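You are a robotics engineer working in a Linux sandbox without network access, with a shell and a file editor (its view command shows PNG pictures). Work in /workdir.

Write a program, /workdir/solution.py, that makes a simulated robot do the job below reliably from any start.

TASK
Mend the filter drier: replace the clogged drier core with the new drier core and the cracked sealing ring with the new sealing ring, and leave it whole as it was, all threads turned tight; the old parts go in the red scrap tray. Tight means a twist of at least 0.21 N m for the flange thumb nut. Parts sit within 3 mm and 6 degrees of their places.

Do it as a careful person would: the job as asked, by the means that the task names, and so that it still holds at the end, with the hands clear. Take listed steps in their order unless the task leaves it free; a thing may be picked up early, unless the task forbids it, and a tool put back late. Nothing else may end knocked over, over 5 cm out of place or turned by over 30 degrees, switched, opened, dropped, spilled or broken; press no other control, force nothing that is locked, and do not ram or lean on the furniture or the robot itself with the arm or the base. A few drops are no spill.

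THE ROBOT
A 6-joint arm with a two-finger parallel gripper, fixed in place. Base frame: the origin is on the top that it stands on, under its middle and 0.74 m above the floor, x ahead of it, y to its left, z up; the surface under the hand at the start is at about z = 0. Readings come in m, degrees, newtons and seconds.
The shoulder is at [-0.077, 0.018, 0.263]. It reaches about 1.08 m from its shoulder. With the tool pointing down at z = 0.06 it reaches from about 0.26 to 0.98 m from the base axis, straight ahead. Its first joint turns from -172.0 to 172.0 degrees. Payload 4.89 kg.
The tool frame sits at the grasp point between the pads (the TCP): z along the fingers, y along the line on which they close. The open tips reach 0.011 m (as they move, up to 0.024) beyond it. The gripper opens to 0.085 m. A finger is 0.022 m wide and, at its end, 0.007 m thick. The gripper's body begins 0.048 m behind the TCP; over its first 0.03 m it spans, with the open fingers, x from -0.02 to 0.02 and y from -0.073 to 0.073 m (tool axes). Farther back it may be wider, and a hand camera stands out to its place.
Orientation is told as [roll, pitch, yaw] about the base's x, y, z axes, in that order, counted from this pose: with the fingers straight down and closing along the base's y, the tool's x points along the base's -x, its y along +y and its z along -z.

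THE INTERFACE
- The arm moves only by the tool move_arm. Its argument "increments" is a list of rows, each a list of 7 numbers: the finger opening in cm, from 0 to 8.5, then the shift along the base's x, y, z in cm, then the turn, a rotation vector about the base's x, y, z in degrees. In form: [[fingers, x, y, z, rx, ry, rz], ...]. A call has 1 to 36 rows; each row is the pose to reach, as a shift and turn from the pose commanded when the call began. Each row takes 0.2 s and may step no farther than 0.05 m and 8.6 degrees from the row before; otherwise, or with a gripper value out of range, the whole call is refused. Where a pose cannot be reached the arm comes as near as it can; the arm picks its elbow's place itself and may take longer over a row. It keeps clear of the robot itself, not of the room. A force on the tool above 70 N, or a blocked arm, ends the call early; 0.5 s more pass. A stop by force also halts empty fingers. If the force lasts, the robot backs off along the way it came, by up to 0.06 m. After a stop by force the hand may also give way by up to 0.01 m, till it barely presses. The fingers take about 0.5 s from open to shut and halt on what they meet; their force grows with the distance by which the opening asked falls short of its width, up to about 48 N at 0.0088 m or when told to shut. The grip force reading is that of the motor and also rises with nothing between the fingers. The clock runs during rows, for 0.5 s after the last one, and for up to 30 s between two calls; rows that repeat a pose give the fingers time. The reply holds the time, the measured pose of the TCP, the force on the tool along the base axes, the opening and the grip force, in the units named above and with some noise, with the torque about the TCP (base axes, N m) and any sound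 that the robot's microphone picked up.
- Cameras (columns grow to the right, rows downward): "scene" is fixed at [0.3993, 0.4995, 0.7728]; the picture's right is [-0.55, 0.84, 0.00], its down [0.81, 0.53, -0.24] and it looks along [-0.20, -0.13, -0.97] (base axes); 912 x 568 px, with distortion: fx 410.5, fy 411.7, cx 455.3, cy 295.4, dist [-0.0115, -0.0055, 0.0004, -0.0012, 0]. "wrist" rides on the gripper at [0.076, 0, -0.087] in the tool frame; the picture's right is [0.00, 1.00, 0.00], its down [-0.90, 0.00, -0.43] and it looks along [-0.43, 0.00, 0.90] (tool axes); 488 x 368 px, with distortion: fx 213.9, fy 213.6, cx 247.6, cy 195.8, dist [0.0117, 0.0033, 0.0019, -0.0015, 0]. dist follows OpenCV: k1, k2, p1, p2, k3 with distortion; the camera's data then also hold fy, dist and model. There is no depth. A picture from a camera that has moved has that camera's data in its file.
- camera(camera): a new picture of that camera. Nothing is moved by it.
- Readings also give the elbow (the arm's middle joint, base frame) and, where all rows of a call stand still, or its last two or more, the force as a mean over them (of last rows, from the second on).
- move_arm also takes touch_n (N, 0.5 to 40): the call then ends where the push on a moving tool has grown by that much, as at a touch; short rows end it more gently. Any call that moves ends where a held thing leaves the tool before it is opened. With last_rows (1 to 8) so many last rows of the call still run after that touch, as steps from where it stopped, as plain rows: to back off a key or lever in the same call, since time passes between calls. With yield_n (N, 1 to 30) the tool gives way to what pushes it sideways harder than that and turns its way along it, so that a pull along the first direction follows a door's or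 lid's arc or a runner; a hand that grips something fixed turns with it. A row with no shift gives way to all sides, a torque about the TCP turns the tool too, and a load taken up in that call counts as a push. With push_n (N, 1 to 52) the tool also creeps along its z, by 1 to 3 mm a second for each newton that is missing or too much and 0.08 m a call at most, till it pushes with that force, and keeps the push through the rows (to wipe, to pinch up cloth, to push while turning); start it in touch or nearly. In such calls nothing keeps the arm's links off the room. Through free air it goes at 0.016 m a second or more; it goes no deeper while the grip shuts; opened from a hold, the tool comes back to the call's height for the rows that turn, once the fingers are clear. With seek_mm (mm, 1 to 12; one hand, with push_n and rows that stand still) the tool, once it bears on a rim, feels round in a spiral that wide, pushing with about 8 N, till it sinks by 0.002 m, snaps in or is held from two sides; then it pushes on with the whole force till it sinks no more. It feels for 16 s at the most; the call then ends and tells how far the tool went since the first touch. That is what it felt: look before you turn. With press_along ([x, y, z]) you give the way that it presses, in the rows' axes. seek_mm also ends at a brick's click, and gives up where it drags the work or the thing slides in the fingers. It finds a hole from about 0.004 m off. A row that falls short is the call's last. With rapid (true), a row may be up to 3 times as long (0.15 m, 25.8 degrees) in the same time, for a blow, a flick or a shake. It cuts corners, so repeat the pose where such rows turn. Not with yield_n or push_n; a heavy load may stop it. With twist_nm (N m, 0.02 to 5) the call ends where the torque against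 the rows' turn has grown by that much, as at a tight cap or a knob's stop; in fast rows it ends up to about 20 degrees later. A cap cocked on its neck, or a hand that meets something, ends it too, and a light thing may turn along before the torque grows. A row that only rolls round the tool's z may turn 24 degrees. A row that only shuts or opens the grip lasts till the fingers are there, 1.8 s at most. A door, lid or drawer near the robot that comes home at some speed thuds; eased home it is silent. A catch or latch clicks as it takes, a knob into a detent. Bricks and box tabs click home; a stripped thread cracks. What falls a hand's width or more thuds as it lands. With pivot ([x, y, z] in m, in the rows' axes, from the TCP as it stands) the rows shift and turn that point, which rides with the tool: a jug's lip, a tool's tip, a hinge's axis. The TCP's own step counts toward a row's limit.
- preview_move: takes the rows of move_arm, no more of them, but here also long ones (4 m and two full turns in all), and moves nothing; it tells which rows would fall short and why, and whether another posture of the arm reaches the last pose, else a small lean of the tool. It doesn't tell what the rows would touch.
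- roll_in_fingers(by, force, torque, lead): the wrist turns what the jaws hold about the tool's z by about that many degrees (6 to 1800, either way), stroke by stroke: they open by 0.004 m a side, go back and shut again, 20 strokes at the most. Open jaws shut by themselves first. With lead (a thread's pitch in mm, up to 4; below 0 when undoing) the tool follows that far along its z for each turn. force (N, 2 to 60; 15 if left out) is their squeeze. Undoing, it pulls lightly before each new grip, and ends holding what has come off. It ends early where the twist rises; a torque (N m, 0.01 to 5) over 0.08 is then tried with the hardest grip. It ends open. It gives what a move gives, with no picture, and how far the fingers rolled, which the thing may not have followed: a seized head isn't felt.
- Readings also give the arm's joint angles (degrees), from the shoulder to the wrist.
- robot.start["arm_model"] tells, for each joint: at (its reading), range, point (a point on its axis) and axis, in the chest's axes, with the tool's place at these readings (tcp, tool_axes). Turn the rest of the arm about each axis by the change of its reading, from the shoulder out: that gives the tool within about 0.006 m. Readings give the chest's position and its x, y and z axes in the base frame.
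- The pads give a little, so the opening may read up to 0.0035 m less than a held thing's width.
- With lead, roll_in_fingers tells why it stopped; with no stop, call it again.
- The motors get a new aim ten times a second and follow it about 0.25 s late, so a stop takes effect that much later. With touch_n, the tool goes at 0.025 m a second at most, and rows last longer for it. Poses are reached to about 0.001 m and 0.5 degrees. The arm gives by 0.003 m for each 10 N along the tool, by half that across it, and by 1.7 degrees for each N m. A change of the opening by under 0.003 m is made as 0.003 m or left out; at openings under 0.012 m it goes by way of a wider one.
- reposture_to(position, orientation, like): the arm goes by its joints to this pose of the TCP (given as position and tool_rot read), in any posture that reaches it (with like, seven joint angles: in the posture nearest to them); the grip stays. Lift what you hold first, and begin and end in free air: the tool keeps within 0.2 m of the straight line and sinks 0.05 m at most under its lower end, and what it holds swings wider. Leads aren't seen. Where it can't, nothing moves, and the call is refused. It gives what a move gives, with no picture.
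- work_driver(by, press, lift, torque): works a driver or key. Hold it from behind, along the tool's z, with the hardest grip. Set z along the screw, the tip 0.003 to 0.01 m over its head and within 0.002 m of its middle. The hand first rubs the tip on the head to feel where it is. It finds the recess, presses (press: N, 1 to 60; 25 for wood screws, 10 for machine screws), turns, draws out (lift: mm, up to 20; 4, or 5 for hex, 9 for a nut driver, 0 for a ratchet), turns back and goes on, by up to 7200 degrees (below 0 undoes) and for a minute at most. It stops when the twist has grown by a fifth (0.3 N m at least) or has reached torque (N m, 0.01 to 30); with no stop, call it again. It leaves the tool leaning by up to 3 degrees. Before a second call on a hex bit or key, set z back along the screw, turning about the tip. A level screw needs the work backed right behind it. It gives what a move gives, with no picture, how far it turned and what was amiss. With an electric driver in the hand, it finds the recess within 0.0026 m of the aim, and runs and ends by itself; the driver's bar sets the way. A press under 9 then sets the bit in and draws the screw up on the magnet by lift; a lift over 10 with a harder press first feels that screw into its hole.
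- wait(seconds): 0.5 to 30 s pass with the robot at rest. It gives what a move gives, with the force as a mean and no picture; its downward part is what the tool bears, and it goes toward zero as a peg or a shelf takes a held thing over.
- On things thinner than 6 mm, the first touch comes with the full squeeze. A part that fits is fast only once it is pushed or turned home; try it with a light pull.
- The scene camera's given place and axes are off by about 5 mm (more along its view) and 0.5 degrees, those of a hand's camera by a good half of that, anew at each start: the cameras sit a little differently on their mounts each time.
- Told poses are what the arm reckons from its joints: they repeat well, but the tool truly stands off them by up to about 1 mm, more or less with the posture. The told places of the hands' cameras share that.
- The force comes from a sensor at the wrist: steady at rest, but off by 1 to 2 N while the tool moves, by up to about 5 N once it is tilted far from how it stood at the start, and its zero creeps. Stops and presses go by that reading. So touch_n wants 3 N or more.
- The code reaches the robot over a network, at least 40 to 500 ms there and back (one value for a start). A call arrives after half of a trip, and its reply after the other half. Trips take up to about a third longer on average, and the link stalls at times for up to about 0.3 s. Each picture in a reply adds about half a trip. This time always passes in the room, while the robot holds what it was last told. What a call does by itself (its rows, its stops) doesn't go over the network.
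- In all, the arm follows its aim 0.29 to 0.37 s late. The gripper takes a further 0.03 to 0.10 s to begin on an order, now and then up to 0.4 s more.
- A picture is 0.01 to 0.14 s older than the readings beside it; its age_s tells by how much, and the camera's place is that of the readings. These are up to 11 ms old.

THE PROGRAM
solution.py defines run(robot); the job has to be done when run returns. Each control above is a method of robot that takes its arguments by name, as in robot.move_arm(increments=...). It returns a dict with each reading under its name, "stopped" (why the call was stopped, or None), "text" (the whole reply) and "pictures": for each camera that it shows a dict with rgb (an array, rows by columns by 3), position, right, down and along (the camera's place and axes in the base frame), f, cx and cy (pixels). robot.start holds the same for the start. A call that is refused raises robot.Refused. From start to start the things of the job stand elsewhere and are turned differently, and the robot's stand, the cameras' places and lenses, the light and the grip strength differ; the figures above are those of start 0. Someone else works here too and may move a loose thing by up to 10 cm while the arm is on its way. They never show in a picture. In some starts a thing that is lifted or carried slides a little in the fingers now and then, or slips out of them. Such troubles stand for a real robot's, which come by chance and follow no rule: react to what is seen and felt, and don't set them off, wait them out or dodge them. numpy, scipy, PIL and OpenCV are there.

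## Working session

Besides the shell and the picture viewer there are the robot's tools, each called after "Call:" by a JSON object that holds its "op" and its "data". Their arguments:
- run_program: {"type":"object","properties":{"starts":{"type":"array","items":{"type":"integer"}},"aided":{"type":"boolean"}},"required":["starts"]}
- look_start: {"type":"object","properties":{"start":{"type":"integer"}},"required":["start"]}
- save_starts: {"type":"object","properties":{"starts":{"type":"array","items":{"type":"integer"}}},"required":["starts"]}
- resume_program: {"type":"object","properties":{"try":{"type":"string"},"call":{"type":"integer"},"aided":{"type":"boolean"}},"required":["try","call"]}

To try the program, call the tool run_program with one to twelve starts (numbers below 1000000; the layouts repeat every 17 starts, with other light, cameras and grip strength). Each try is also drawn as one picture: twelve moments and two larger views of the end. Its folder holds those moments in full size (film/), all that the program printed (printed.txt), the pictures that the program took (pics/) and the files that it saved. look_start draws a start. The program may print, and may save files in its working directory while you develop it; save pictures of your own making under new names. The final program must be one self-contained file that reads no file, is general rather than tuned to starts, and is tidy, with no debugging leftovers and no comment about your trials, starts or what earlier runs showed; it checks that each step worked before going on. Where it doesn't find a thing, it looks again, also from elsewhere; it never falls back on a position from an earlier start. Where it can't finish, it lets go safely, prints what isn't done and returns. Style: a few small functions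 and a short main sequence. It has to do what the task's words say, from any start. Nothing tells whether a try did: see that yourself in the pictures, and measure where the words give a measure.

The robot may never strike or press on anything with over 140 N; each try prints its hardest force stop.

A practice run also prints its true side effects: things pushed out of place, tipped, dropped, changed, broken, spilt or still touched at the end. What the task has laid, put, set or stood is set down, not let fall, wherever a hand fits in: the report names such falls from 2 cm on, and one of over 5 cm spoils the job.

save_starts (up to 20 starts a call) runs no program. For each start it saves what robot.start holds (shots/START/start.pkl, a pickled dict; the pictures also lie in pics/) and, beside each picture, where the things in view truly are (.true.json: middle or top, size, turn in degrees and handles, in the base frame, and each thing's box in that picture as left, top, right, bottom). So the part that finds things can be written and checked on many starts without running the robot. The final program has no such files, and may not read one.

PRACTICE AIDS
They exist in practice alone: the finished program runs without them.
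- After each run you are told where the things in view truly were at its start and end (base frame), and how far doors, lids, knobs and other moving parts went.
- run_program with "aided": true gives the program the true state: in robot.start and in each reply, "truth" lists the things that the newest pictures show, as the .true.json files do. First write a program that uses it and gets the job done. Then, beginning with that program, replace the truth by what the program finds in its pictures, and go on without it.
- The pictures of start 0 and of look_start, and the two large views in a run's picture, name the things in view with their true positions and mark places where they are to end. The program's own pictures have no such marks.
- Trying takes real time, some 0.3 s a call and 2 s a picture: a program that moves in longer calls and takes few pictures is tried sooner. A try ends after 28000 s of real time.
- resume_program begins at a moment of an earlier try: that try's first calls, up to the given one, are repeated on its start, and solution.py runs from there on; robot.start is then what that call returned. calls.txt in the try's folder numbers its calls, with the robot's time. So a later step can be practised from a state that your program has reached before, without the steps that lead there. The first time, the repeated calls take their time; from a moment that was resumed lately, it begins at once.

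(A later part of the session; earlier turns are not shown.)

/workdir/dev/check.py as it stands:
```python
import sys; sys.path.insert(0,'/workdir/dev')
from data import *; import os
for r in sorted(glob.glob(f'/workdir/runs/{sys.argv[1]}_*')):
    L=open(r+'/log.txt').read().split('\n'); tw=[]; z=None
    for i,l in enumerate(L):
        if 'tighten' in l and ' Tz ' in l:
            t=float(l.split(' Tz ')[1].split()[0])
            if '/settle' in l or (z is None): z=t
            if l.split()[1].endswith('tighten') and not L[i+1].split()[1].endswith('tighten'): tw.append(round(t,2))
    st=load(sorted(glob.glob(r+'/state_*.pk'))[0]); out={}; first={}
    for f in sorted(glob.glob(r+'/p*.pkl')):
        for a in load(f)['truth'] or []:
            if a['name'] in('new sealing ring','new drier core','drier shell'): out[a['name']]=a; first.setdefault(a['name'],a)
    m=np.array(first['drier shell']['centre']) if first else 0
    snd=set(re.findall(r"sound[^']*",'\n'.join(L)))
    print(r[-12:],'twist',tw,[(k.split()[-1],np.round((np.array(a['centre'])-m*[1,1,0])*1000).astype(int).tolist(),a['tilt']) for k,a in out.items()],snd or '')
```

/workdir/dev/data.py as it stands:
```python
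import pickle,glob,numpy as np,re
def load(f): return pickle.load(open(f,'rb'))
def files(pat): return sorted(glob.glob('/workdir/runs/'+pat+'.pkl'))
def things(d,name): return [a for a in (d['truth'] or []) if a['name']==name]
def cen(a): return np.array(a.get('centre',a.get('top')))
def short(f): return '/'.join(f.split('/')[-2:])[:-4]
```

Call:
{"op": "run_program", "data": {"starts": [218,219,220,222,225,226,228,230,231,232,233,234], "aided": true}}

```text
start 218: the program ran to its end; ended at 1130 s after 409 calls; force stops 0; side effects: none; picture: runs/035_start218/film.png
truly, at the start (base frame, m): new drier core middle [0.266, 0.396, 0.038], turned 37.0 degrees; new sealing ring middle [0.169, 0.33, 0.004], turned -84.0 degrees; drier shell middle [0.17, 0.49, 0.103], turned 90.0 degrees; flange thumb nut middle [0.17, 0.434, 0.058], turned 90.0 degrees; flange thumb nut middle [0.17, 0.546, 0.058], turned 90.0 degrees; scrap top [0.17, 0.75, 0.004], turned 90.0 degrees; drier leaflet middle [-0.181, 0.488, 0.243], turned 90.0 degrees
truly, at the end (base frame, m): drier shell middle [0.169, 0.491, 0.103], turned 90.0 degrees; flange thumb nut middle [0.17, 0.434, 0.058], turned -118.0 degrees; flange thumb nut middle [0.17, 0.546, 0.058], turned -111.0 degrees; clogged drier core middle [0.17, 0.789, 0.042], turned 90.0 degrees; cracked sealing ring middle [0.171, 0.713, 0.008], turned 90.0 degrees; scrap top [0.17, 0.75, 0.004], turned 90.0 degrees; drier leaflet middle [-0.181, 0.488, 0.243], turned 90.0 degrees; red scrap tray middle [0.17, 0.75, 0.015], turned 90.0 degrees
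Trying again: the new ring slipped.
Trying again: the new ring has moved.
Trying again: the thumb nut slipped.
Trying again: the thumb nut slipped.
Trying again: the thumb nut had to be stood up.
Done: the drier is mended and the old parts are in the scrap tray.

start 219: the program ran to its end; ended at 1316 s after 447 calls; force stops 0; side effects: none; picture: runs/035_start219/film.png
truly, at the start (base frame, m): new drier core middle [0.354, 0.277, 0.038], turned 43.0 degrees; new sealing ring middle [0.269, 0.319, 0.004], turned 20.0 degrees; drier shell middle [0.502, 0.333, 0.103], turned 45.0 degrees; flange thumb nut middle [0.462, 0.293, 0.058], turned 45.0 degrees; flange thumb nut middle [0.541, 0.372, 0.058], turned 45.0 degrees; scrap top [0.686, 0.516, 0.004], turned 45.0 degrees
truly, at the end (base frame, m): drier shell middle [0.503, 0.332, 0.103], turned 45.0 degrees; flange thumb nut middle [0.462, 0.293, 0.058], turned -120.0 degrees; flange thumb nut middle [0.541, 0.372, 0.058], turned -110.0 degrees; clogged drier core middle [0.657, 0.488, 0.042], turned 45.0 degrees; cracked sealing ring middle [0.712, 0.543, 0.008], turned 52.0 degrees; scrap top [0.686, 0.517, 0.004], turned 45.0 degrees; drier leaflet middle [0.245, 0.59, 0.243], turned 45.0 degrees; red scrap tray middle [0.686, 0.517, 0.015], turned 45.0 degrees
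Trying again: the clogged core slipped.
Trying again: the cracked ring slipped.
Trying again: the shell does not go onto its studs.
Trying again: the shell slipped.
Trying again: the shell had to be stood up.
Trying again: the shell slipped.
Trying again: the shell had to be stood up.
Done: the drier is mended and the old parts are in the scrap tray.

start 220: the program ran to its end; ended at 992 s after 328 calls; force stops 0; side effects: none; picture: runs/035_start220/film.png
truly, at the start (base frame, m): new drier core middle [0.333, -0.414, 0.038], turned -4.0 degrees; new sealing ring middle [0.412, -0.725, 0.004], turned 127.0 degrees; drier shell middle [0.28, -0.59, 0.103], turned -90.0 degrees; flange thumb nut middle [0.28, -0.534, 0.058], turned -90.0 degrees; flange thumb nut middle [0.28, -0.646, 0.058], turned -90.0 degrees; scrap top [0.28, -0.85, 0.004], turned -90.0 degrees; drier leaflet middle [0.644, -0.59, 0.243], turned -90.0 degrees
truly, at the end (base frame, m): drier shell middle [0.28, -0.59, 0.103], turned -90.0 degrees; flange thumb nut middle [0.28, -0.534, 0.058], turned 106.0 degrees; flange thumb nut middle [0.28, -0.646, 0.058], turned 84.0 degrees; clogged drier core middle [0.279, -0.887, 0.042], turned -90.0 degrees; cracked sealing ring middle [0.277, -0.812, 0.008], turned -103.0 degrees; scrap top [0.28, -0.851, 0.004], turned -90.0 degrees; drier leaflet middle [0.644, -0.59, 0.243], turned -90.0 degrees; red scrap tray middle [0.28, -0.851, 0.015], turned -90.0 degrees
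Trying again: the thumb nut slipped.
Trying again: the cracked ring slipped.
Trying again: the cracked ring slipped.
Trying again: the new core slipped.
Trying again: the thumb nut was not gripped.
Trying again: the thumb nut slipped.
Done: the drier is mended and the old parts are in the scrap tray.

start 222: the program ran to its end; ended at 1299 s after 435 calls; force stops 0; side effects: none; picture: runs/035_start222/film.png
truly, at the start (base frame, m): new drier core middle [0.113, 0.394, 0.038], turned 25.0 degrees; new sealing ring middle [0.175, 0.665, 0.004], turned 100.0 degrees; drier shell middle [0.22, 0.54, 0.103], turned 90.0 degrees; flange thumb nut middle [0.22, 0.484, 0.058], turned 90.0 degrees; flange thumb nut middle [0.22, 0.596, 0.058], turned 90.0 degrees; scrap top [0.22, 0.8, 0.004], turned 90.0 degrees; drier leaflet middle [-0.144, 0.54, 0.243], turned 90.0 degrees
truly, at the end (base frame, m): drier shell middle [0.221, 0.54, 0.103], turned 90.0 degrees; flange thumb nut middle [0.22, 0.484, 0.058], turned -89.0 degrees; flange thumb nut middle [0.22, 0.596, 0.058], turned -70.0 degrees; clogged drier core middle [0.22, 0.836, 0.042], turned 90.0 degrees; cracked sealing ring middle [0.22, 0.761, 0.008], turned 90.0 degrees; scrap top [0.22, 0.8, 0.004], turned 90.0 degrees; drier leaflet middle [-0.144, 0.54, 0.243], turned 90.0 degrees; red scrap tray middle [0.22, 0.8, 0.015], turned 90.0 degrees
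Trying again: the thumb nut slipped.
Trying again: the shell slipped.
Trying again: the thumb nut had to be stood up.
Trying again: the thumb nut slipped.
Done: the drier is mended and the old parts are in the scrap tray.

start 225: the program ran to its end; ended at 944 s after 279 calls; force stops 0; side effects: none; picture: runs/035_start225/film.png
truly, at the start (base frame, m): new drier core middle [0.558, -0.041, 0.038], turned 5.0 degrees; new sealing ring middle [0.541, -0.275, 0.004], turned 27.0 degrees; drier shell middle [0.615, -0.219, 0.103], turned -45.0 degrees; flange thumb nut middle [0.576, -0.179, 0.058], turned -45.0 degrees; flange thumb nut middle [0.655, -0.259, 0.058], turned -45.0 degrees; scrap top [0.799, -0.403, 0.004], turned -45.0 degrees; drier leaflet middle [0.872, 0.038, 0.243], turned -45.0 degrees
truly, at the end (base frame, m): drier shell middle [0.616, -0.219, 0.103], turned -45.0 degrees; flange thumb nut middle [0.576, -0.179, 0.058], turned 149.0 degrees; flange thumb nut middle [0.655, -0.259, 0.058], turned -30.0 degrees; clogged drier core middle [0.825, -0.429, 0.042], turned -45.0 degrees; cracked sealing ring middle [0.771, -0.376, 0.008], turned -45.0 degrees; scrap top [0.799, -0.403, 0.004], turned -45.0 degrees; drier leaflet middle [0.872, 0.038, 0.243], turned -45.0 degrees; red scrap tray middle [0.799, -0.403, 0.015], turned -45.0 degrees
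Done: the drier is mended and the old parts are in the scrap tray.

start 226: the program ran to its end; ended at 1436 s after 464 calls; force stops 0; side effects: none; picture: runs/035_start226/film.png
truly, at the start (base frame, m): new drier core middle [0.244, 0.713, 0.038], turned 121.0 degrees; new sealing ring middle [0.357, 0.615, 0.004], turned 154.0 degrees; drier shell middle [0.169, 0.59, 0.103], turned 90.0 degrees; flange thumb nut middle [0.169, 0.534, 0.058], turned 90.0 degrees; flange thumb nut middle [0.169, 0.646, 0.058], turned 90.0 degrees; scrap top [0.169, 0.85, 0.004], turned 90.0 degrees
truly, at the end (base frame, m): drier shell middle [0.169, 0.59, 0.103], turned 90.0 degrees; flange thumb nut middle [0.169, 0.534, 0.058], turned -157.0 degrees; flange thumb nut middle [0.169, 0.646, 0.058], turned -65.0 degrees; clogged drier core middle [0.168, 0.888, 0.042], turned 90.0 degrees; cracked sealing ring middle [0.168, 0.812, 0.008], turned 90.0 degrees; scrap top [0.17, 0.85, 0.004], turned 90.0 degrees; drier leaflet middle [-0.194, 0.59, 0.243], turned 90.0 degrees; red scrap tray middle [0.17, 0.85, 0.015], turned 90.0 degrees
Trying again: the shell slipped.
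Trying again: the new core slipped.
Trying again: the thumb nut has moved.
Trying again: the thumb nut slipped.
Trying again: the thumb nut had to be stood up.
Trying again: the thumb nut slipped.
Trying again: the thumb nut had to be stood up.
Done: the drier is mended and the old parts are in the scrap tray.

start 228: the program ran to its end; ended at 1374 s after 499 calls; force stops 0; side effects: none; picture: runs/035_start228/film.png
truly, at the start (base frame, m): new drier core middle [0.535, 0.033, 0.038], turned 52.0 degrees; new sealing ring middle [0.346, -0.185, 0.004], turned -106.0 degrees; drier shell middle [0.615, -0.219, 0.103], turned -45.0 degrees; flange thumb nut middle [0.576, -0.179, 0.058], turned -45.0 degrees; flange thumb nut middle [0.655, -0.259, 0.058], turned -45.0 degrees; cracked sealing ring middle [0.615, -0.219, 0.04], turned -45.0 degrees; scrap top [0.799, -0.403, 0.004], turned -45.0 degrees
truly, at the end (base frame, m): new sealing ring middle [0.615, -0.219, 0.04], turned -107.0 degrees; drier shell middle [0.616, -0.22, 0.103], turned -45.0 degrees; flange thumb nut middle [0.576, -0.179, 0.058], turned 146.0 degrees; flange thumb nut middle [0.655, -0.259, 0.058], turned 149.0 degrees; clogged drier core middle [0.826, -0.431, 0.042], turned -63.0 degrees; cracked sealing ring middle [0.779, -0.382, 0.008], turned 134.0 degrees; scrap top [0.8, -0.404, 0.004], turned -45.0 degrees; drier leaflet middle [0.87, 0.04, 0.243], turned -45.0 degrees; red scrap tray middle [0.8, -0.404, 0.015], turned -45.0 degrees
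Trying again: the thumb nut slipped.
Trying again: the clogged core slipped.
Trying again: the clogged core had to be stood up.
Trying again: the cracked ring slipped.
Trying again: the shell slipped.
Trying again: the shell slipped.
Trying again: the lying shell slipped.
Trying again: the shell had to be stood up.
Trying again: the thumb nut had to be stood up.
Done: the drier is mended and the old parts are in the scrap tray.

start 230: the program ran to its end; ended at 1028 s after 351 calls; force stops 0; side effects: none; picture: runs/035_start230/film.png
truly, at the start (base frame, m): new drier core middle [0.3, -0.419, 0.038], turned 22.0 degrees; new sealing ring middle [0.306, -0.302, 0.004], turned -102.0 degrees; drier shell middle [0.28, -0.59, 0.103], turned -90.0 degrees; flange thumb nut middle [0.28, -0.534, 0.058], turned -90.0 degrees; flange thumb nut middle [0.28, -0.646, 0.058], turned -90.0 degrees; scrap top [0.28, -0.85, 0.004], turned -90.0 degrees; drier leaflet middle [0.644, -0.59, 0.243], turned -90.0 degrees
truly, at the end (base frame, m): drier shell middle [0.28, -0.59, 0.103], turned -90.0 degrees; flange thumb nut middle [0.22, -0.46, 0.008], turned 158.0 degrees; flange thumb nut middle [0.28, -0.646, 0.066], turned -45.0 degrees; clogged drier core middle [0.28, -0.89, 0.042], turned -90.0 degrees; cracked sealing ring middle [0.28, -0.813, 0.008], turned -90.0 degrees; scrap top [0.28, -0.85, 0.004], turned -90.0 degrees; drier leaflet middle [0.644, -0.59, 0.243], turned -90.0 degrees; red scrap tray middle [0.28, -0.85, 0.015], turned -90.0 degrees
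Trying again: the shell slipped.
Trying again: the cracked ring slipped.
Trying again: the thumb nut slipped.
Trying again: the hand did not get to [ 0.279 -0.646  0.099].
Trying again: the hand did not get to [ 0.279 -0.646  0.099].
Trying again: the hand did not get to [ 0.279 -0.646  0.099].
Trying again: the hand did not get to [ 0.279 -0.646  0.099].
Trying again: the hand did not get to [ 0.279 -0.646  0.099].
Trying again: the hand did not get to [ 0.279 -0.646  0.099].
Trying again: the hand did not get to [ 0.279 -0.646  0.099].
Trying again: the hand did not get to [ 0.279 -0.646  0.099].
Trying again: the hand did not get to [ 0.279 -0.646  0.099].
Not done (it went wrong at every try): tighten the far nut, tighten the near nut.

start 231: the program ran to its end; ended at 879 s after 287 calls; force stops 0; side effects: none; picture: runs/035_start231/film.png
truly, at the start (base frame, m): new drier core middle [0.46, -0.487, 0.038], turned 164.0 degrees; new sealing ring middle [0.414, -0.334, 0.004], turned -111.0 degrees; drier shell middle [0.28, -0.59, 0.103], turned -90.0 degrees; flange thumb nut middle [0.28, -0.534, 0.058], turned -90.0 degrees; flange thumb nut middle [0.28, -0.646, 0.058], turned -90.0 degrees; scrap top [0.28, -0.85, 0.004], turned -90.0 degrees
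truly, at the end (base frame, m): new drier core middle [0.46, -0.487, 0.038], turned 164.0 degrees; new sealing ring middle [0.414, -0.334, 0.004], turned -111.0 degrees; drier shell middle [0.12, -0.441, 0.059], turned -89.0 degrees; flange thumb nut middle [0.34, -0.46, 0.008], turned 60.0 degrees; flange thumb nut middle [0.406, -0.723, 0.008], turned 148.0 degrees; clogged drier core middle [0.279, -0.905, 0.037], turned -93.0 degrees; cracked sealing ring middle [0.28, -0.59, 0.04], turned -90.0 degrees; scrap top [0.28, -0.851, 0.004], turned -90.0 degrees; red scrap tray middle [0.28, -0.851, 0.015], turned -90.0 degrees
Trying again: the thumb nut slipped.
Trying again: the shell slipped.
Trying again: the clogged core slipped.
Trying again: the hand did not get to [ 0.273 -1.018  0.182].
Trying again: the hand did not get to [ 0.273 -1.018  0.182].
Trying again: the hand did not get to [ 0.284 -1.026  0.2  ].
Trying again: the hand did not get to [ 0.273 -1.018  0.182].
Trying again: the hand did not get to [ 0.273 -1.018  0.182].
Trying again: the hand did not get to [ 0.282 -1.026  0.2  ].
Trying again: the hand did not get to [ 0.273 -1.018  0.182].
Trying again: the hand did not get to [ 0.273 -1.018  0.182].
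Trying again: the hand did not get to [ 0.274 -1.022  0.2  ].
Not done (it went wrong at every try): scrap the clogged core, scrap the cracked ring, fit the new ring, fit the new core, fit the shell, tighten the far nut, tighten the near nut.

start 232: the program ran to its end; ended at 1382 s after 495 calls; force stops 0; side effects: none; picture: runs/035_start232/film.png
truly, at the start (base frame, m): new drier core middle [0.449, 0.035, 0.038], turned -163.0 degrees; new sealing ring middle [0.517, -0.395, 0.004], turned 1.0 degrees; drier shell middle [0.615, -0.219, 0.103], turned -45.0 degrees; flange thumb nut middle [0.576, -0.179, 0.058], turned -45.0 degrees; flange thumb nut middle [0.655, -0.259, 0.058], turned -45.0 degrees; scrap top [0.799, -0.403, 0.004], turned -45.0 degrees; drier leaflet middle [0.872, 0.038, 0.243], turned -45.0 degrees
truly, at the end (base frame, m): drier shell middle [0.615, -0.219, 0.103], turned -45.0 degrees; flange thumb nut middle [0.576, -0.179, 0.058], turned -166.0 degrees; flange thumb nut middle [0.655, -0.259, 0.058], turned 19.0 degrees; clogged drier core middle [0.824, -0.425, 0.042], turned -43.0 degrees; cracked sealing ring middle [0.773, -0.375, 0.008], turned -45.0 degrees; scrap top [0.799, -0.403, 0.004], turned -45.0 degrees; drier leaflet middle [0.872, 0.038, 0.243], turned -45.0 degrees; red scrap tray middle [0.799, -0.403, 0.015], turned -45.0 degrees
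Trying again: the clogged core slipped.
Trying again: the new core slipped.
Trying again: the new core had to be stood up.
Trying again: the new core slipped.
Trying again: the new core had to be stood up.
Trying again: the shell slipped.
Trying again: the thumb nut slipped.
Trying again: the thumb nut slipped.
Trying again: the thumb nut was not gripped.
Done: the drier is mended and the old parts are in the scrap tray.

start 233: the program ran to its end; ended at 1288 s after 436 calls; force stops 1, the hardest at 70 N; side effects: none; picture: runs/035_start233/film.png
truly, at the start (base frame, m): new drier core middle [0.012, 0.477, 0.038], turned -160.0 degrees; new sealing ring middle [0.291, 0.524, 0.004], turned 2.0 degrees; drier shell middle [0.17, 0.54, 0.103], turned 90.0 degrees; flange thumb nut middle [0.17, 0.484, 0.058], turned 90.0 degrees; flange thumb nut middle [0.17, 0.596, 0.058], turned 90.0 degrees; scrap top [0.17, 0.8, 0.004], turned 90.0 degrees; drier leaflet middle [-0.194, 0.54, 0.243], turned 90.0 degrees
truly, at the end (base frame, m): drier shell middle [0.17, 0.54, 0.103], turned 90.0 degrees; flange thumb nut middle [0.17, 0.484, 0.058], turned -32.0 degrees; flange thumb nut middle [0.17, 0.596, 0.058], turned 122.0 degrees; clogged drier core middle [0.167, 0.836, 0.042], turned 90.0 degrees; cracked sealing ring middle [0.168, 0.761, 0.008], turned 90.0 degrees; scrap top [0.17, 0.8, 0.004], turned 90.0 degrees; drier leaflet middle [-0.194, 0.54, 0.243], turned 90.0 degrees; red scrap tray middle [0.17, 0.8, 0.015], turned 90.0 degrees
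Trying again: the thumb nut slipped.
Trying again: the thumb nut slipped.
Trying again: the new core slipped.
Trying again: the thumb nut had to be stood up.
Done: the drier is mended and the old parts are in the scrap tray.

start 234: the program ran to its end; ended at 1173 s after 413 calls; force stops 0; side effects: none; picture: runs/035_start234/film.png
truly, at the start (base frame, m): new drier core middle [0.271, -0.395, 0.038], turned -151.0 degrees; new sealing ring middle [0.111, -0.59, 0.004], turned 173.0 degrees; drier shell middle [0.28, -0.59, 0.103], turned -90.0 degrees; flange thumb nut middle [0.28, -0.534, 0.058], turned -90.0 degrees; flange thumb nut middle [0.28, -0.646, 0.058], turned -90.0 degrees; scrap top [0.28, -0.85, 0.004], turned -90.0 degrees
truly, at the end (base frame, m): drier shell middle [0.28, -0.59, 0.103], turned -90.0 degrees; flange thumb nut middle [0.28, -0.534, 0.058], turned 100.0 degrees; flange thumb nut middle [0.28, -0.646, 0.058], turned -127.0 degrees; clogged drier core middle [0.281, -0.889, 0.042], turned -90.0 degrees; cracked sealing ring middle [0.245, -0.809, 0.008], turned -90.0 degrees; scrap top [0.28, -0.85, 0.004], turned -90.0 degrees; drier leaflet middle [0.643, -0.59, 0.243], turned -90.0 degrees; red scrap tray middle [0.28, -0.85, 0.015], turned -90.0 degrees
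Trying again: the thumb nut slipped.
Trying again: the shell slipped.
Trying again: the cracked ring slipped.
Trying again: the new core slipped.
Trying again: the shell slipped.
Trying again: the thumb nut slipped.
Trying again: the thumb nut slipped.
Trying again: the thumb nut had to be stood up.
Done: the drier is mended and the old parts are in the scrap tray.
```

```bash
cd /workdir && cat dev/lg.sh; dev/lg.sh 035 230 'did not get' 30 3 200 | head -70; python3 dev/check.py 035
```

```text
#!/bin/bash
# lg.sh run start pattern before after width
grep -E "$3" -B${4:-0} -A${5:-0} runs/$1*_start$2/log.txt | sed -e "s/stopped in row \([0-9]*\): the \([a-z]* [a-z]*\)[^']*/STOP \1 \2/; s/, /,/g; s/\.0\([],]\)/\1/g; s/'//g" | cut -c1-${6:-190}
=== step tighten the far nut call 220
221 fit_nut/pick_up/fingers t733 [309.3,-590.5,330.1] -180 F [0,0,-1] Tz -0.01 w40.3 f0  
222 fit_nut/pick_up/look_closer/travel/move t737 [263.7,-655.7,265.6] -60 F [1,1,0] Tz 0.01 w40.3 f0  
223 fit_nut/pick_up/look_closer/travel/move t742 [218.1,-721.5,200] 60 F [0,0,0] Tz 0.01 w40.3 f0  
224 fit_nut/pick_up/look_closer/travel/move t747 [218.3,-721.6,91.2] 60 F [0,0,0] Tz 0.02 w40.3 f0  
225 SHOT fit_nut/pick_up/look_closer
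226 fit_nut/pick_up/travel/move t749 [219.7,-720.5,91] 60 F [0,0,0] Tz 0.03 w40.3 f0  
227 fit_nut/pick_up/travel/move t752 [219.4,-720.2,55.9] 60 F [0,0,0] Tz 0.02 w40.3 f0 [(nut,[0,-1,-48],0)] 
228 SHOT fit_nut/pick_up
229 fit_nut/pick_up/grip/feel t755 [219.6,-720.3,27.3] 60 F [0,0,0] Tz 0.02 w40.3 f0 [(nut,[0,-1,-19],0)] 
230 fit_nut/pick_up/grip/fingers t757 [219.6,-720.3,27.3] 60 F [0,0,0] Tz 0.02 w29.6 f36 [(nut,[0,-1,-19],0)] 
231 fit_nut/travel/rise/move t758 [219.7,-720.2,104.2] 60 F [1,0,-1] Tz 0.0 w29.6 f35 [(nut,[-1,-1,-19],0)] 
232 fit_nut/travel/move t760 [278.9,-690.2,104.7] 90 F [0,0,-1] Tz 0.0 w29.6 f36 [(nut,[0,0,-19],0)] 
233 fit_nut/travel/move t762 [279,-689.8,99.4] 90 F [0,0,-1] Tz 0.01 w29.6 f36 [(nut,[0,0,-19],0)] 
234 fit_nut/settle/move t763 [279.3,-646.9,99] 90 F [0,0,-1] Tz 0.0 w29.6 f36 [(nut,[0,-1,-19],0)] 
!!! dropping thumb nut at [ 279. -647.   91.]
235 fit_nut/insert/feel t766 [279.4,-647,85.9] 90 F [0,0,0] Tz 0.02 w38.8 f0 [(nut,[1,-1,-20],0)] 
>>> Trying again: the thumb nut slipped.
236 let_go/release/fingers t767 [279.4,-647,85.9] 90 F [0,0,0] Tz 0.02 w38.8 f0 [(nut,[1,-1,-20],0)] 
237 let_go/rise/move t769 [279.6,-646.8,199.8] 90 F [0,0,0] Tz 0.0 w38.8 f0  
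238 let_go/fingers t771 [279.7,-646.8,199.6] 90 F [0,0,-1] Tz 0.0 w59.7 f0  
239 survey/survey/travel/move t774 [248.6,-590,329.9] -0 F [0,0,-1] Tz -0.01 w59.7 f0  
240 SHOT survey/survey
   seen [(thumb nut,[220,-460,0],),(thumb nut,[281,-647,54],)] tray [ 278. -848.    0.] 90 missing []
241 fit_nut/grip_on_drier/fingers t778 [248.7,-590.1,329.7] -0 F [0,0,-1] Tz -0.01 w39.5 f0  
242 fit_nut/grip_on_drier/travel/move t781 [281.2,-647,200.4] 90 F [0,0,0] Tz 0.01 w39.5 f0  
243 fit_nut/grip_on_drier/travel/move t786 [280.2,-647.2,104.6] 90 F [0,0,0] Tz 0.0 w39.5 f0 [(nut,[1,0,-39],0)] 
244 fit_nut/grip_on_drier/grip/feel t788 [280,-646.8,85.5] 90 F [0,0,0] Tz 0.01 w39.5 f0 [(nut,[1,0,-20],0)] 
245 fit_nut/grip_on_drier/grip/fingers t790 [279.7,-646.9,85.5] 90 F [-1,0,0] Tz 0.02 w29.3 f36 [(nut,[1,0,-19],0)] 
246 fit_nut/settle/move t791 [279.8,-645.1,88.6] 90 F [1,-6,-22] Tz 0.02 w27.7 f35 [(nut,[-1,0,-23],0)] 
>>> Trying again: the hand did not get to [ 0.279 -0.646  0.099].
247 let_go/park/travel/rise/move t793 [280.4,-646,136.6] 90 F [0,0,0] Tz 0.01 w0.0 f29  [STOP 1 held thing]
248 let_go/release/fingers t794 [280.4,-645.9,136.6] 90 F [0,0,-1] Tz 0.01 w0.0 f29  
249 let_go/rise/move t796 [280.6,-646.1,200] 90 F [0,0,-1] Tz -0.03 w0.0 f29  
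250 let_go/fingers t798 [280.6,-646.1,199.9] 90 F [0,0,-1] Tz -0.01 w60.4 f0  
251 survey/survey/travel/move t801 [248.9,-589.7,329.9] -0 F [0,0,0] Tz 0.0 w60.4 f0  
252 SHOT survey/survey
   seen [(thumb nut,[220,-461,0],),(thumb nut,[280,-647,54],)] tray [ 276. -847.    0.] 90 missing []
253 fit_nut/grip_on_drier/fingers t805 [249,-589.8,330.3] -0 F [0,0,-1] Tz 0.0 w40.3 f0  
254 fit_nut/grip_on_drier/travel/move t809 [280.5,-646.7,199.4] 90 F [0,0,0] Tz 0.02 w40.3 f0  
255 fit_nut/grip_on_drier/travel/move t814 [281,-647.3,105.2] 90 F [0,0,0] Tz 0.02 w40.3 f0 [(nut,[1,1,-39],0)] 
256 fit_nut/grip_on_drier/grip/feel t816 [281,-647.4,85.4] 90 F [0,0,0] Tz 0.02 w40.3 f0 [(nut,[1,1,-19],0)] 
257 fit_nut/grip_on_drier/grip/fingers t818 [279.8,-647.2,85.5] 90 F [-2,0,0] Tz 0.0 w27.7 f36 [(nut,[1,0,-19],0)] 
258 fit_nut/settle/move t819 [279.8,-647.2,85.8] 90 F [1,-14,-29] Tz 0.01 w27.7 f35 [(nut,[1,0,-20],0)] 
>>> Trying again: the hand did not get to [ 0.279 -0.646  0.099].
259 let_go/park/travel/rise/move t821 [280.4,-646,139.2] 90 F [0,0,-1] Tz -0.01 w0.0 f26  [STOP 2 held thing]
260 let_go/release/fingers t822 [280.4,-646,139.3] 90 F [0,0,-1] Tz -0.01 w0.0 f26  
261 let_go/rise/move t824 [280.4,-646,200] 90 F [0,0,-1] Tz -0.01 w0.0 f26  
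262 let_go/fingers t826 [280.4,-646,199.9] 90 F [0,0,-1] Tz -0.01 w60.8 f0  
263 survey/survey/travel/move t829 [249.3,-590.1,330.2] -0 F [0,0,0] Tz -0.01 w60.8 f0  
264 SHOT survey/survey
   seen [(thumb nut,[220,-460,0],),(thumb nut,[281,-647,54],)] tray [ 276. -848.    0.] 90 missing []
265 fit_nut/grip_on_drier/fingers t833 [249.3,-590.1,330.2] -0 F [0,0,-1] Tz 0.01 w39.5 f0  
266 fit_nut/grip_on_drier/travel/move t837 [280.2,-647,199.6] 90 F [0,0,0] Tz 0.02 w39.5 f0  
267 fit_nut/grip_on_drier/travel/move t842 [281.2,-646.9,105.5] 90 F [1,0,0] Tz 0.01 w39.5 f0 [(nut,[1,1,-39],0)] 
268 fit_nut/grip_on_drier/grip/feel t844 [281.4,-647.4,84.7] 90 F [0,0,0] Tz 0.01 w39.5 f0 [(nut,[1,2,-19],0)] 
269 fit_nut/grip_on_drier/grip/fingers t846 [279.7,-647.5,84.7] 90 F [-3,1,1] Tz 0.02 w27.7 f36 [(nut,[1,0,-19],0)] 
270 fit_nut/settle/move t847 [279.6,-647.1,85.1] 90 F [1,-15,-31] Tz 0.05 w27.7 f36 [(nut,[1,0,-19],0)] 
>>> Trying again: the hand did not get to [ 0.279 -0.646  0.099].
!!! dropping thumb nut at [ 280. -647.  106.]
271 let_go/park/travel/rise/move t849 [280.7,-646,140] 90 F [0,0,-1] Tz 0.0 w37.2 f0  
272 let_go/release/fingers t850 [280.7,-646.1,139.9] 90 F [0,0,-1] Tz 0.0 w37.2 f0  
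273 let_go/rise/move t852 [280.8,-646.1,199.9] 90 F [0,0,0] Tz 0.0 w37.2 f0  
274 let_go/fingers t854 [280.8,-646.1,199.8] 90 F [0,0,-1] Tz 0.0 w60.0 f0  
275 survey/survey/travel/move t858 [249.3,-589.6,329.8] -0 F [0,0,-1] Tz 0.0 w60.0 f0  
276 SHOT survey/survey
   seen [(thumb nut,[219,-461,0],),(thumb nut,[280,-647,54],)] tray [ 276. -848.    0.] 90 missing []
277 fit_nut/grip_on_drier/fingers t861 [249.4,-589.6,329.7] -0 F [0,0,-1] Tz 0.0 w39.9 f0  
278 fit_nut/grip_on_drier/travel/move t865 [280.3,-647.5,200.2] 90 F [0,0,0] Tz 0.01 w39.9 f0  
279 fit_nut/grip_on_drier/travel/move t870 [280.3,-647.9,105] 90 F [0,0,0] Tz 0.02 w39.9 f0 [(nut,[2,0,-39],0)] 
035_start218 twist [0.43, 0.37] [('core', [0, 0, 84], 0), ('ring', [0, 1, 40], 0), ('shell', [-1, 1, 103], 0)] 
035_start219 twist [0.36, 0.36] [('core', [0, -1, 84], 0), ('ring', [0, 0, 40], 0), ('shell', [1, -1, 103], 0)] 
035_start220 twist [0.37, 0.34] [('core', [0, 0, 84], 0), ('ring', [0, 0, 40], 0), ('shell', [0, 0, 103], 0)] 
035_start222 twist [0.42, 0.4] [('core', [0, 0, 84], 0), ('ring', [0, 0, 40], 0), ('shell', [1, 0, 103], 0)] 
035_start225 twist [0.5, 0.43] [('core', [0, 0, 84], 0), ('ring', [1, 0, 40], 0), ('shell', [1, 0, 103], 0)] 
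035_start226 twist [0.4, 0.35] [('core', [0, -1, 84], 0), ('ring', [0, 0, 40], 0), ('shell', [0, 0, 103], 0)] 
035_start228 twist [0.41, 0.42] [('core', [1, -1, 84], 0), ('ring', [0, 0, 40], 0), ('shell', [1, -1, 103], 0)] 
035_start230 twist [] [('core', [0, -1, 84], 0), ('ring', [0, 0, 40], 0), ('shell', [0, 0, 103], 0)] 
035_start231 twist [] [('core', [180, 103, 38], 0), ('ring', [134, 256, 4], 0), ('shell', [-160, 149, 59], 0)] 
035_start232 twist [0.41, 0.37] [('core', [0, -1, 84], 0), ('ring', [0, 0, 40], 0), ('shell', [0, 0, 103], 0)] 
035_start233 twist [0.61, 0.38] [('core', [0, -1, 84], 0), ('ring', [0, 0, 40], 0), ('shell', [0, 0, 103], 0)] 
035_start234 twist [0.4, 0.44] [('core', [0, 0, 84], 0), ('ring', [0, 0, 40], 0), ('shell', [0, 0, 103], 0)] 
```

```bash
cd /workdir && dev/lg.sh 035 231 'dropping clogged' 6 50 200 | head -80; echo ------; grep -n -i "force" runs/035_start233/log.txt | grep -i stop | head -5
```

```text
114 scrap_core/take/grip_on_drier/travel/move t466 [280.6,-590.3,200.1] -90 F [0,0,0] Tz 0.04 w60.5 f0  
115 scrap_core/take/grip_on_drier/travel/move t470 [280.7,-589.8,146.2] -90 F [0,1,1] Tz 0.04 w60.5 f0  
116 scrap_core/take/grip_on_drier/grip/feel t472 [280.6,-589.8,101.5] -90 F [0,0,0] Tz 0.04 w60.5 f0 [(core,[0,-1,-18],0)] 
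117 scrap_core/take/grip_on_drier/grip/fingers t474 [280.6,-589.8,101.9] -90 F [0,0,1] Tz 0.04 w36.7 f42 [(core,[0,-1,-18],0)] 
118 scrap_core/draw_off/feel t476 [280.4,-589.3,133.9] -90 F [0,1,-1] Tz 0.01 w36.7 f42 [(core,[1,0,-31],0)] 
119 scrap_core/scrap/travel/move t479 [282.2,-888.5,134.3] -90 F [0,0,-1] Tz 0.03 w36.7 f42 [(core,[-8,0,-28],43)] 
!!! dropping clogged core at [ 282. -888.  130.]
120 scrap_core/scrap/travel/move t480 [282.4,-888.2,120.2] -90 F [0,1,1] Tz 0.03 w46.4 f0  
>>> Trying again: the clogged core slipped.
121 let_go/release/fingers t482 [282.4,-888.3,120.3] -90 F [0,1,1] Tz 0.03 w46.4 f0  
122 let_go/rise/move t483 [281.5,-885.9,179.4] -90 F [0,0,0] Tz 0.01 w46.4 f0  [out of reach,approached as far as the arm can: row 2 (row 2: joint 3 at its end (1 is at ]
123 let_go/fingers t484 [281.6,-885.8,179.4] -90 F [0,0,0] Tz 0.01 w60.5 f0  
124 survey/survey/travel/rise/move t486 [280.5,-884.2,189.2] -90 F [0,0,0] Tz 0.02 w60.5 f0  [out of reach,approached as far as the arm can: row 1 (row 1: joint 3 at its end (1 is at ]
125 survey/survey/travel/move t489 [310.9,-589.6,330.5] -180 F [0,0,0] Tz 0.01 w60.5 f0  
126 SHOT survey/survey
127 survey/survey/travel/move t495 [280.4,-589.6,330.3] -90 F [0,0,0] Tz 0.01 w60.5 f0  
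128 survey/survey/travel/move t499 [251.2,-590,330] 0 F [0,0,0] Tz 0.02 w60.5 f0  
129 SHOT survey/survey
130 survey/survey/travel/move t501 [280.2,-430,329.3] -0 F [-1,-1,0] Tz 0.02 w60.5 f0  
131 SHOT survey/survey
132 survey/survey/travel/move t505 [280.3,-750.5,330.1] 0 F [0,0,0] Tz 0.01 w60.5 f0  
133 SHOT survey/survey
134 survey/survey/travel/move t508 [130.5,-590.2,330.2] 0 F [0,0,0] Tz 0.02 w60.5 f0  
135 SHOT survey/survey
   seen [(thumb nut,[406,-722,0],),(thumb nut,[340,-459,0],),(shell,[150,-449,0],),(new core,[460,-487,0],),(new ring,[414,-333,0],),(clogged core,[267,-942,0],LIES)] tray [ 280. -846.    0.] 90 missi
136 scrap_core/take/pick_up/fingers t516 [131,-590.4,330.1] 0 F [0,0,0] Tz 0.01 w60.5 f0  
137 scrap_core/take/pick_up/stand_up/look_down_on/travel/move t518 [228,-882.6,240.3] -59 F [0,0,1] Tz 0.04 w60.5 f0  [out of reach,approached as far as the arm can: row 9 (row 9: joint 3 at its end (
138 scrap_core/take/pick_up/stand_up/look_down_on/travel/move t520 [229.3,-884.4,237.7] -59 F [0,0,0] Tz 0.02 w60.5 f0  [out of reach,approached as far as the arm can: row 2 (row 2: joint 3 at its end
>>> Trying again: the hand did not get to [ 0.273 -1.018  0.182].
139 let_go/release/fingers t521 [229.4,-884.5,237.8] -59 F [0,0,0] Tz 0.02 w60.5 f0  
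140 let_go/fingers t522 [229.4,-884.5,237.8] -59 F [0,0,0] Tz 0.02 w60.5 f0  
141 survey/survey/travel/move t525 [250.5,-589.9,330.3] 0 F [0,0,0] Tz 0.03 w60.5 f0  
142 SHOT survey/survey
143 survey/survey/travel/move t531 [280.6,-590.8,330] -90 F [-1,0,0] Tz 0.03 w60.5 f0  
144 survey/survey/travel/move t535 [310.1,-589.4,330.2] 180 F [-1,1,0] Tz 0.0 w60.5 f0  
145 SHOT survey/survey
146 survey/survey/travel/move t538 [280.8,-429.6,329.8] -180 F [0,0,0] Tz 0.01 w60.5 f0  
147 SHOT survey/survey
148 survey/survey/travel/move t542 [280.7,-750.2,329.3] -180 F [0,0,0] Tz 0.03 w60.5 f0  
149 SHOT survey/survey
150 survey/survey/travel/move t546 [205.5,-670.2,330.2] -90 F [0,0,0] Tz 0.02 w60.5 f0  
151 survey/survey/travel/move t549 [130.4,-590.8,330.4] 0 F [0,-1,0] Tz 0.02 w60.5 f0  
152 SHOT survey/survey
   seen [(thumb nut,[341,-461,0],),(thumb nut,[407,-724,0],),(shell,[123,-454,0],),(new ring,[414,-335,0],),(new core,[460,-487,0],),(clogged core,[267,-942,0],LIES)] tray [ 282. -849.    0.] 90 missi
153 scrap_core/take/pick_up/fingers t556 [130.6,-590.8,330.2] -0 F [0,-1,0] Tz 0.02 w60.5 f0  
154 scrap_core/take/pick_up/stand_up/look_down_on/travel/move t559 [228.6,-882.6,240.5] -58 F [0,1,0] Tz 0.03 w60.5 f0  [out of reach,approached as far as the arm can: row 9 (row 9: joint 3 at its end
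155 scrap_core/take/pick_up/stand_up/look_down_on/travel/move t560 [229.3,-884.6,237.9] -60 F [0,0,0] Tz 0.02 w60.5 f0  [out of reach,approached as far as the arm can: row 2 (row 2: joint 3 at its end
>>> Trying again: the hand did not get to [ 0.273 -1.018  0.182].
156 let_go/release/fingers t562 [229.3,-884.6,238] -60 F [0,0,0] Tz 0.03 w60.5 f0  
157 let_go/fingers t563 [229.3,-884.6,238] -60 F [0,0,0] Tz 0.03 w60.5 f0  
158 survey/survey/travel/move t566 [250.7,-590,329.4] 0 F [0,0,0] Tz 0.04 w60.5 f0  
159 SHOT survey/survey
160 survey/survey/travel/move t572 [280.8,-591.1,330.3] -90 F [-1,0,0] Tz 0.03 w60.5 f0  
161 survey/survey/travel/move t575 [310.5,-589.1,330] -180 F [-1,0,0] Tz 0.02 w60.5 f0  
162 SHOT survey/survey
163 survey/survey/travel/move t579 [280.3,-430.3,329.3] -180 F [0,1,1] Tz 0.02 w60.5 f0  
164 SHOT survey/survey
------
112:102 take_nut_off/feel t427 [169.3, 596.5, 84.9] -82 F [0, 0, 1] Tz 0.01 w28.1 f38 [('nut', [1, 1, -19], 0)] ['stopped in row 3: the force on the tool changed by as much as was asked; the commanded pos']
123:113 take_nut_off/park/set_down/feel t454 [99.6, 659.8, 27.6] -61 F [-1, 0, 2] Tz 0.0 w29.7 f38 [('nut', [0, 0, -20], 0)] ['stopped in row 9: the force on the tool changed by as much as was asked; the commanded pos']
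147:135 take_shell_off/park/set_down/feel t504 [369.5, 671.4, 81.9] 90 F [0, 1, -1] Tz -0.01 w51.3 f38 [('shell', [0, 0, -23], 0)] ['stopped in row 9: the force on the tool changed by as much as was asked; the commanded pos']
171:157 scrap_core/scrap/set_down/feel t550 [166.5, 835.6, 61.2] 90 F [0, 1, 2] Tz 0.02 w36.8 f37 [('core', [0, 0, -19], 1)] ['stopped in row 21: the force on the tool changed by as much as was asked; the commanded po']
197:181 scrap_ring/scrap/set_down/feel t603 [168.3, 761.7, 31.3] 90 F [-1, 1, 1] Tz 0.0 w29.2 f19 [('ring', [-1, 0, -23], 0)] ['stopped in row 21: the force on the tool changed by as much as was asked; the commanded po']
```

```bash
cd /workdir && grep -n -v "changed by as much\|torque against" runs/035_start233/log.txt | grep -i "stopped in" | cut -c1-300; grep -n -i "70 N\|too high\|above" runs/035_start233/log.txt | cut -c1-300 | head; for s in 219 220 232; do echo == $s; grep -E -B8 -A1 "does not go onto|was not gripped" runs/035_start$s/log.txt | cut -c1-200; done
```

```text
362:335 fit_nut/strokes t1012 [169.7, 595.8, 80.7] -97 F [-1, 0, 1] Tz -0.01 w36.1 f0 [('nut', [0, 0, -23], 0)] ['stopped in row 29: the torque grew by the amount asked; the commanded pose is now the meas']
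396:367 fit_nut/pick_up/stand_up/set_down/feel t1070 [440.6, 341.7, 30.5] 28 F [0, 1, 0] Tz 0.01 w27.6 f38 [('nut', [-3, 0, -16], 90)] ['stopped in row 9: the force on the tool passed its limit at 70 N (the readings are from af']
442:411 fit_nut/insert t1149 [169.5, 484.7, 84.9] 113 F [-2, 2, 4] Tz 0.02 w27.6 f38 [('nut', [-1, 0, -19], 0)] ['the tool went since the first touch: [-0.0001, 0.0001, 0.0]', 'stopped in row 4: it sank and bears again, or is held from two sides; the commanded pose i']
458:427 fit_nut/strokes t1275 [169.8, 483.8, 81.9] 102 F [0, 1, 1] Tz -0.27 w27.6 f38 [('nut', [0, 0, -24], 0)] ['stopped in row 28: the torque grew by the amount asked; the commanded pose is now the meas']
396:367 fit_nut/pick_up/stand_up/set_down/feel t1070 [440.6, 341.7, 30.5] 28 F [0, 1, 0] Tz 0.01 w27.6 f38 [('nut', [-3, 0, -16], 90)] ['stopped in row 9: the force on the tool passed its limit at 70 N (the readings are from af']
== 219
205 fit_shell/take/pick_up/grip/feel t643 [627.5, 205.2, 81.5] 45 F [0, 1, 0] Tz 0.0 w70.4 f0 [('shell', [1, -1, -22], 0)] 
206 fit_shell/take/pick_up/grip/fingers t645 [627.6, 205.1, 81.7] 45 F [0, 0, 1] Tz 0.01 w51.3 f44 [('shell', [1, 0, -23], 0)] 
207 fit_shell/travel/rise/move t646 [627.5, 204.9, 213.1] 45 F [0, 0, -5] Tz -0.03 w51.3 f43 [('shell', [1, 0, -22], 0)] 
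208 fit_shell/travel/move t648 [501.8, 333.3, 214.1] 45 F [0, 0, -4] Tz -0.01 w51.3 f44 [('shell', [1, 0, -29], 0)] 
209 fit_shell/travel/move t650 [502.0, 331.8, 210.1] 45 F [0, 0, -4] Tz -0.01 w51.3 f44 [('shell', [0, 0, -29], 0)] 
210 fit_shell/feel t653 [502.4, 331.7, 151.2] 45 F [0, 0, -4] Tz 0.01 w51.3 f44 [('shell', [1, 0, -29], 0)] 
211 fit_shell/insert/feel t656 [502.5, 331.8, 132.3] 45 F [-1, 0, -2] Tz 0.02 w51.3 f44 [('core', [-1, 1, -48], 0), ('shell', [0, 0, -29], 0)] ['stopped in row 9: the force on the tool changed by as m
212 fit_shell/insert t667 [501.0, 330.0, 132.4] 45 F [-1, 0, 2] Tz -0.01 w51.3 f44 [('core', [2, 1, -48], 0), ('shell', [1, 0, -28], 1)] ['the tool went since the first touch: [-0.0016, -0.0018, 0.000
>>> Trying again: the shell does not go onto its studs.
213 let_go/park/travel/rise/move t668 [500.8, 329.9, 213.8] 45 F [0, 0, -5] Tz -0.02 w51.3 f44 [('shell', [2, 0, -29], 1)] 
== 220
260 fit_nut/pick_up/fingers t791 [249.6, -589.4, 329.8] -0 F [0, 0, 1] Tz -0.02 w40.1 f0  
261 fit_nut/pick_up/look_closer/travel/move t793 [182.8, -249.4, 199.9] -67 F [0, -1, 1] Tz -0.02 w40.1 f0  
262 fit_nut/pick_up/look_closer/travel/move t798 [182.7, -248.8, 91.4] -67 F [0, 0, 1] Tz -0.03 w40.1 f0  
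263 SHOT fit_nut/pick_up/look_closer
264 fit_nut/pick_up/travel/move t799 [185.0, -253.7, 91.6] -67 F [0, 0, 0] Tz -0.02 w40.1 f0  
265 fit_nut/pick_up/travel/move t802 [184.3, -253.9, 55.4] -67 F [0, -1, 1] Tz -0.01 w40.1 f0 [('nut', [0, 1, -47], 0)] 
266 SHOT fit_nut/pick_up
267 fit_nut/pick_up/grip/feel t803 [184.4, -253.1, 37.3] -67 F [0, 0, 0] Tz -0.03 w40.1 f0 [('nut', [0, 1, -29], 0)] ['out of reach, approached as far as the arm can: row 5 (row 5: the arm would meet 
>>> Trying again: the thumb nut was not gripped.
268 let_go/release/fingers t804 [184.4, -253.2, 37.4] -67 F [0, 0, 1] Tz -0.03 w40.1 f0 [('nut', [0, 1, -29], 0)] 
== 232
402 fit_nut/pick_up/stand_up/quarter_turn/release/fingers t1026 [377.8, -359.3, 30.1] -64 F [0, 0, 0] Tz -0.01 w47.6 f0 [('nut', [-18, -2, -14], 0)] 
403 fit_nut/pick_up/stand_up/quarter_turn/move t1027 [377.7, -358.4, 64.9] -64 F [0, 0, 0] Tz -0.01 w47.6 f0 [('nut', [-38, -2, -43], 0)] 
404 fit_nut/pick_up/stand_up/quarter_turn/move t1028 [378.0, -358.8, 65.3] -64 F [0, 0, 0] Tz 0.01 w47.9 f0 [('nut', [-7, -2, -57], 0)] 
405 fit_nut/pick_up/stand_up/quarter_turn/fingers t1030 [378.3, -359.2, 65.0] -64 F [0, 0, 0] Tz 0.01 w51.7 f0 [('nut', [-7, -2, -57], 0)] 
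406 fit_nut/pick_up/stand_up/quarter_turn/move t1031 [385.1, -374.7, 90.4] -64 F [0, 0, 0] Tz 0.0 w51.7 f0  
407 fit_nut/pick_up/stand_up/quarter_turn/move t1033 [392.1, -386.7, 84.3] -64 F [0, 2, 0] Tz 0.14 w51.7 f0  
408 fit_nut/pick_up/stand_up/quarter_turn/grip/feel t1037 [391.9, -386.5, 24.3] -64 F [0, 2, 0] Tz 0.1 w51.7 f0  
409 fit_nut/pick_up/stand_up/quarter_turn/grip/fingers t1038 [392.0, -387.0, 24.2] -64 F [0, 1, 3] Tz 0.12 w0.0 f36  
>>> Trying again: the thumb nut was not gripped.
410 let_go/release/fingers t1040 [392.0, -387.0, 24.2] -64 F [0, 1, 3] Tz 0.13 w0.0 f36  
```

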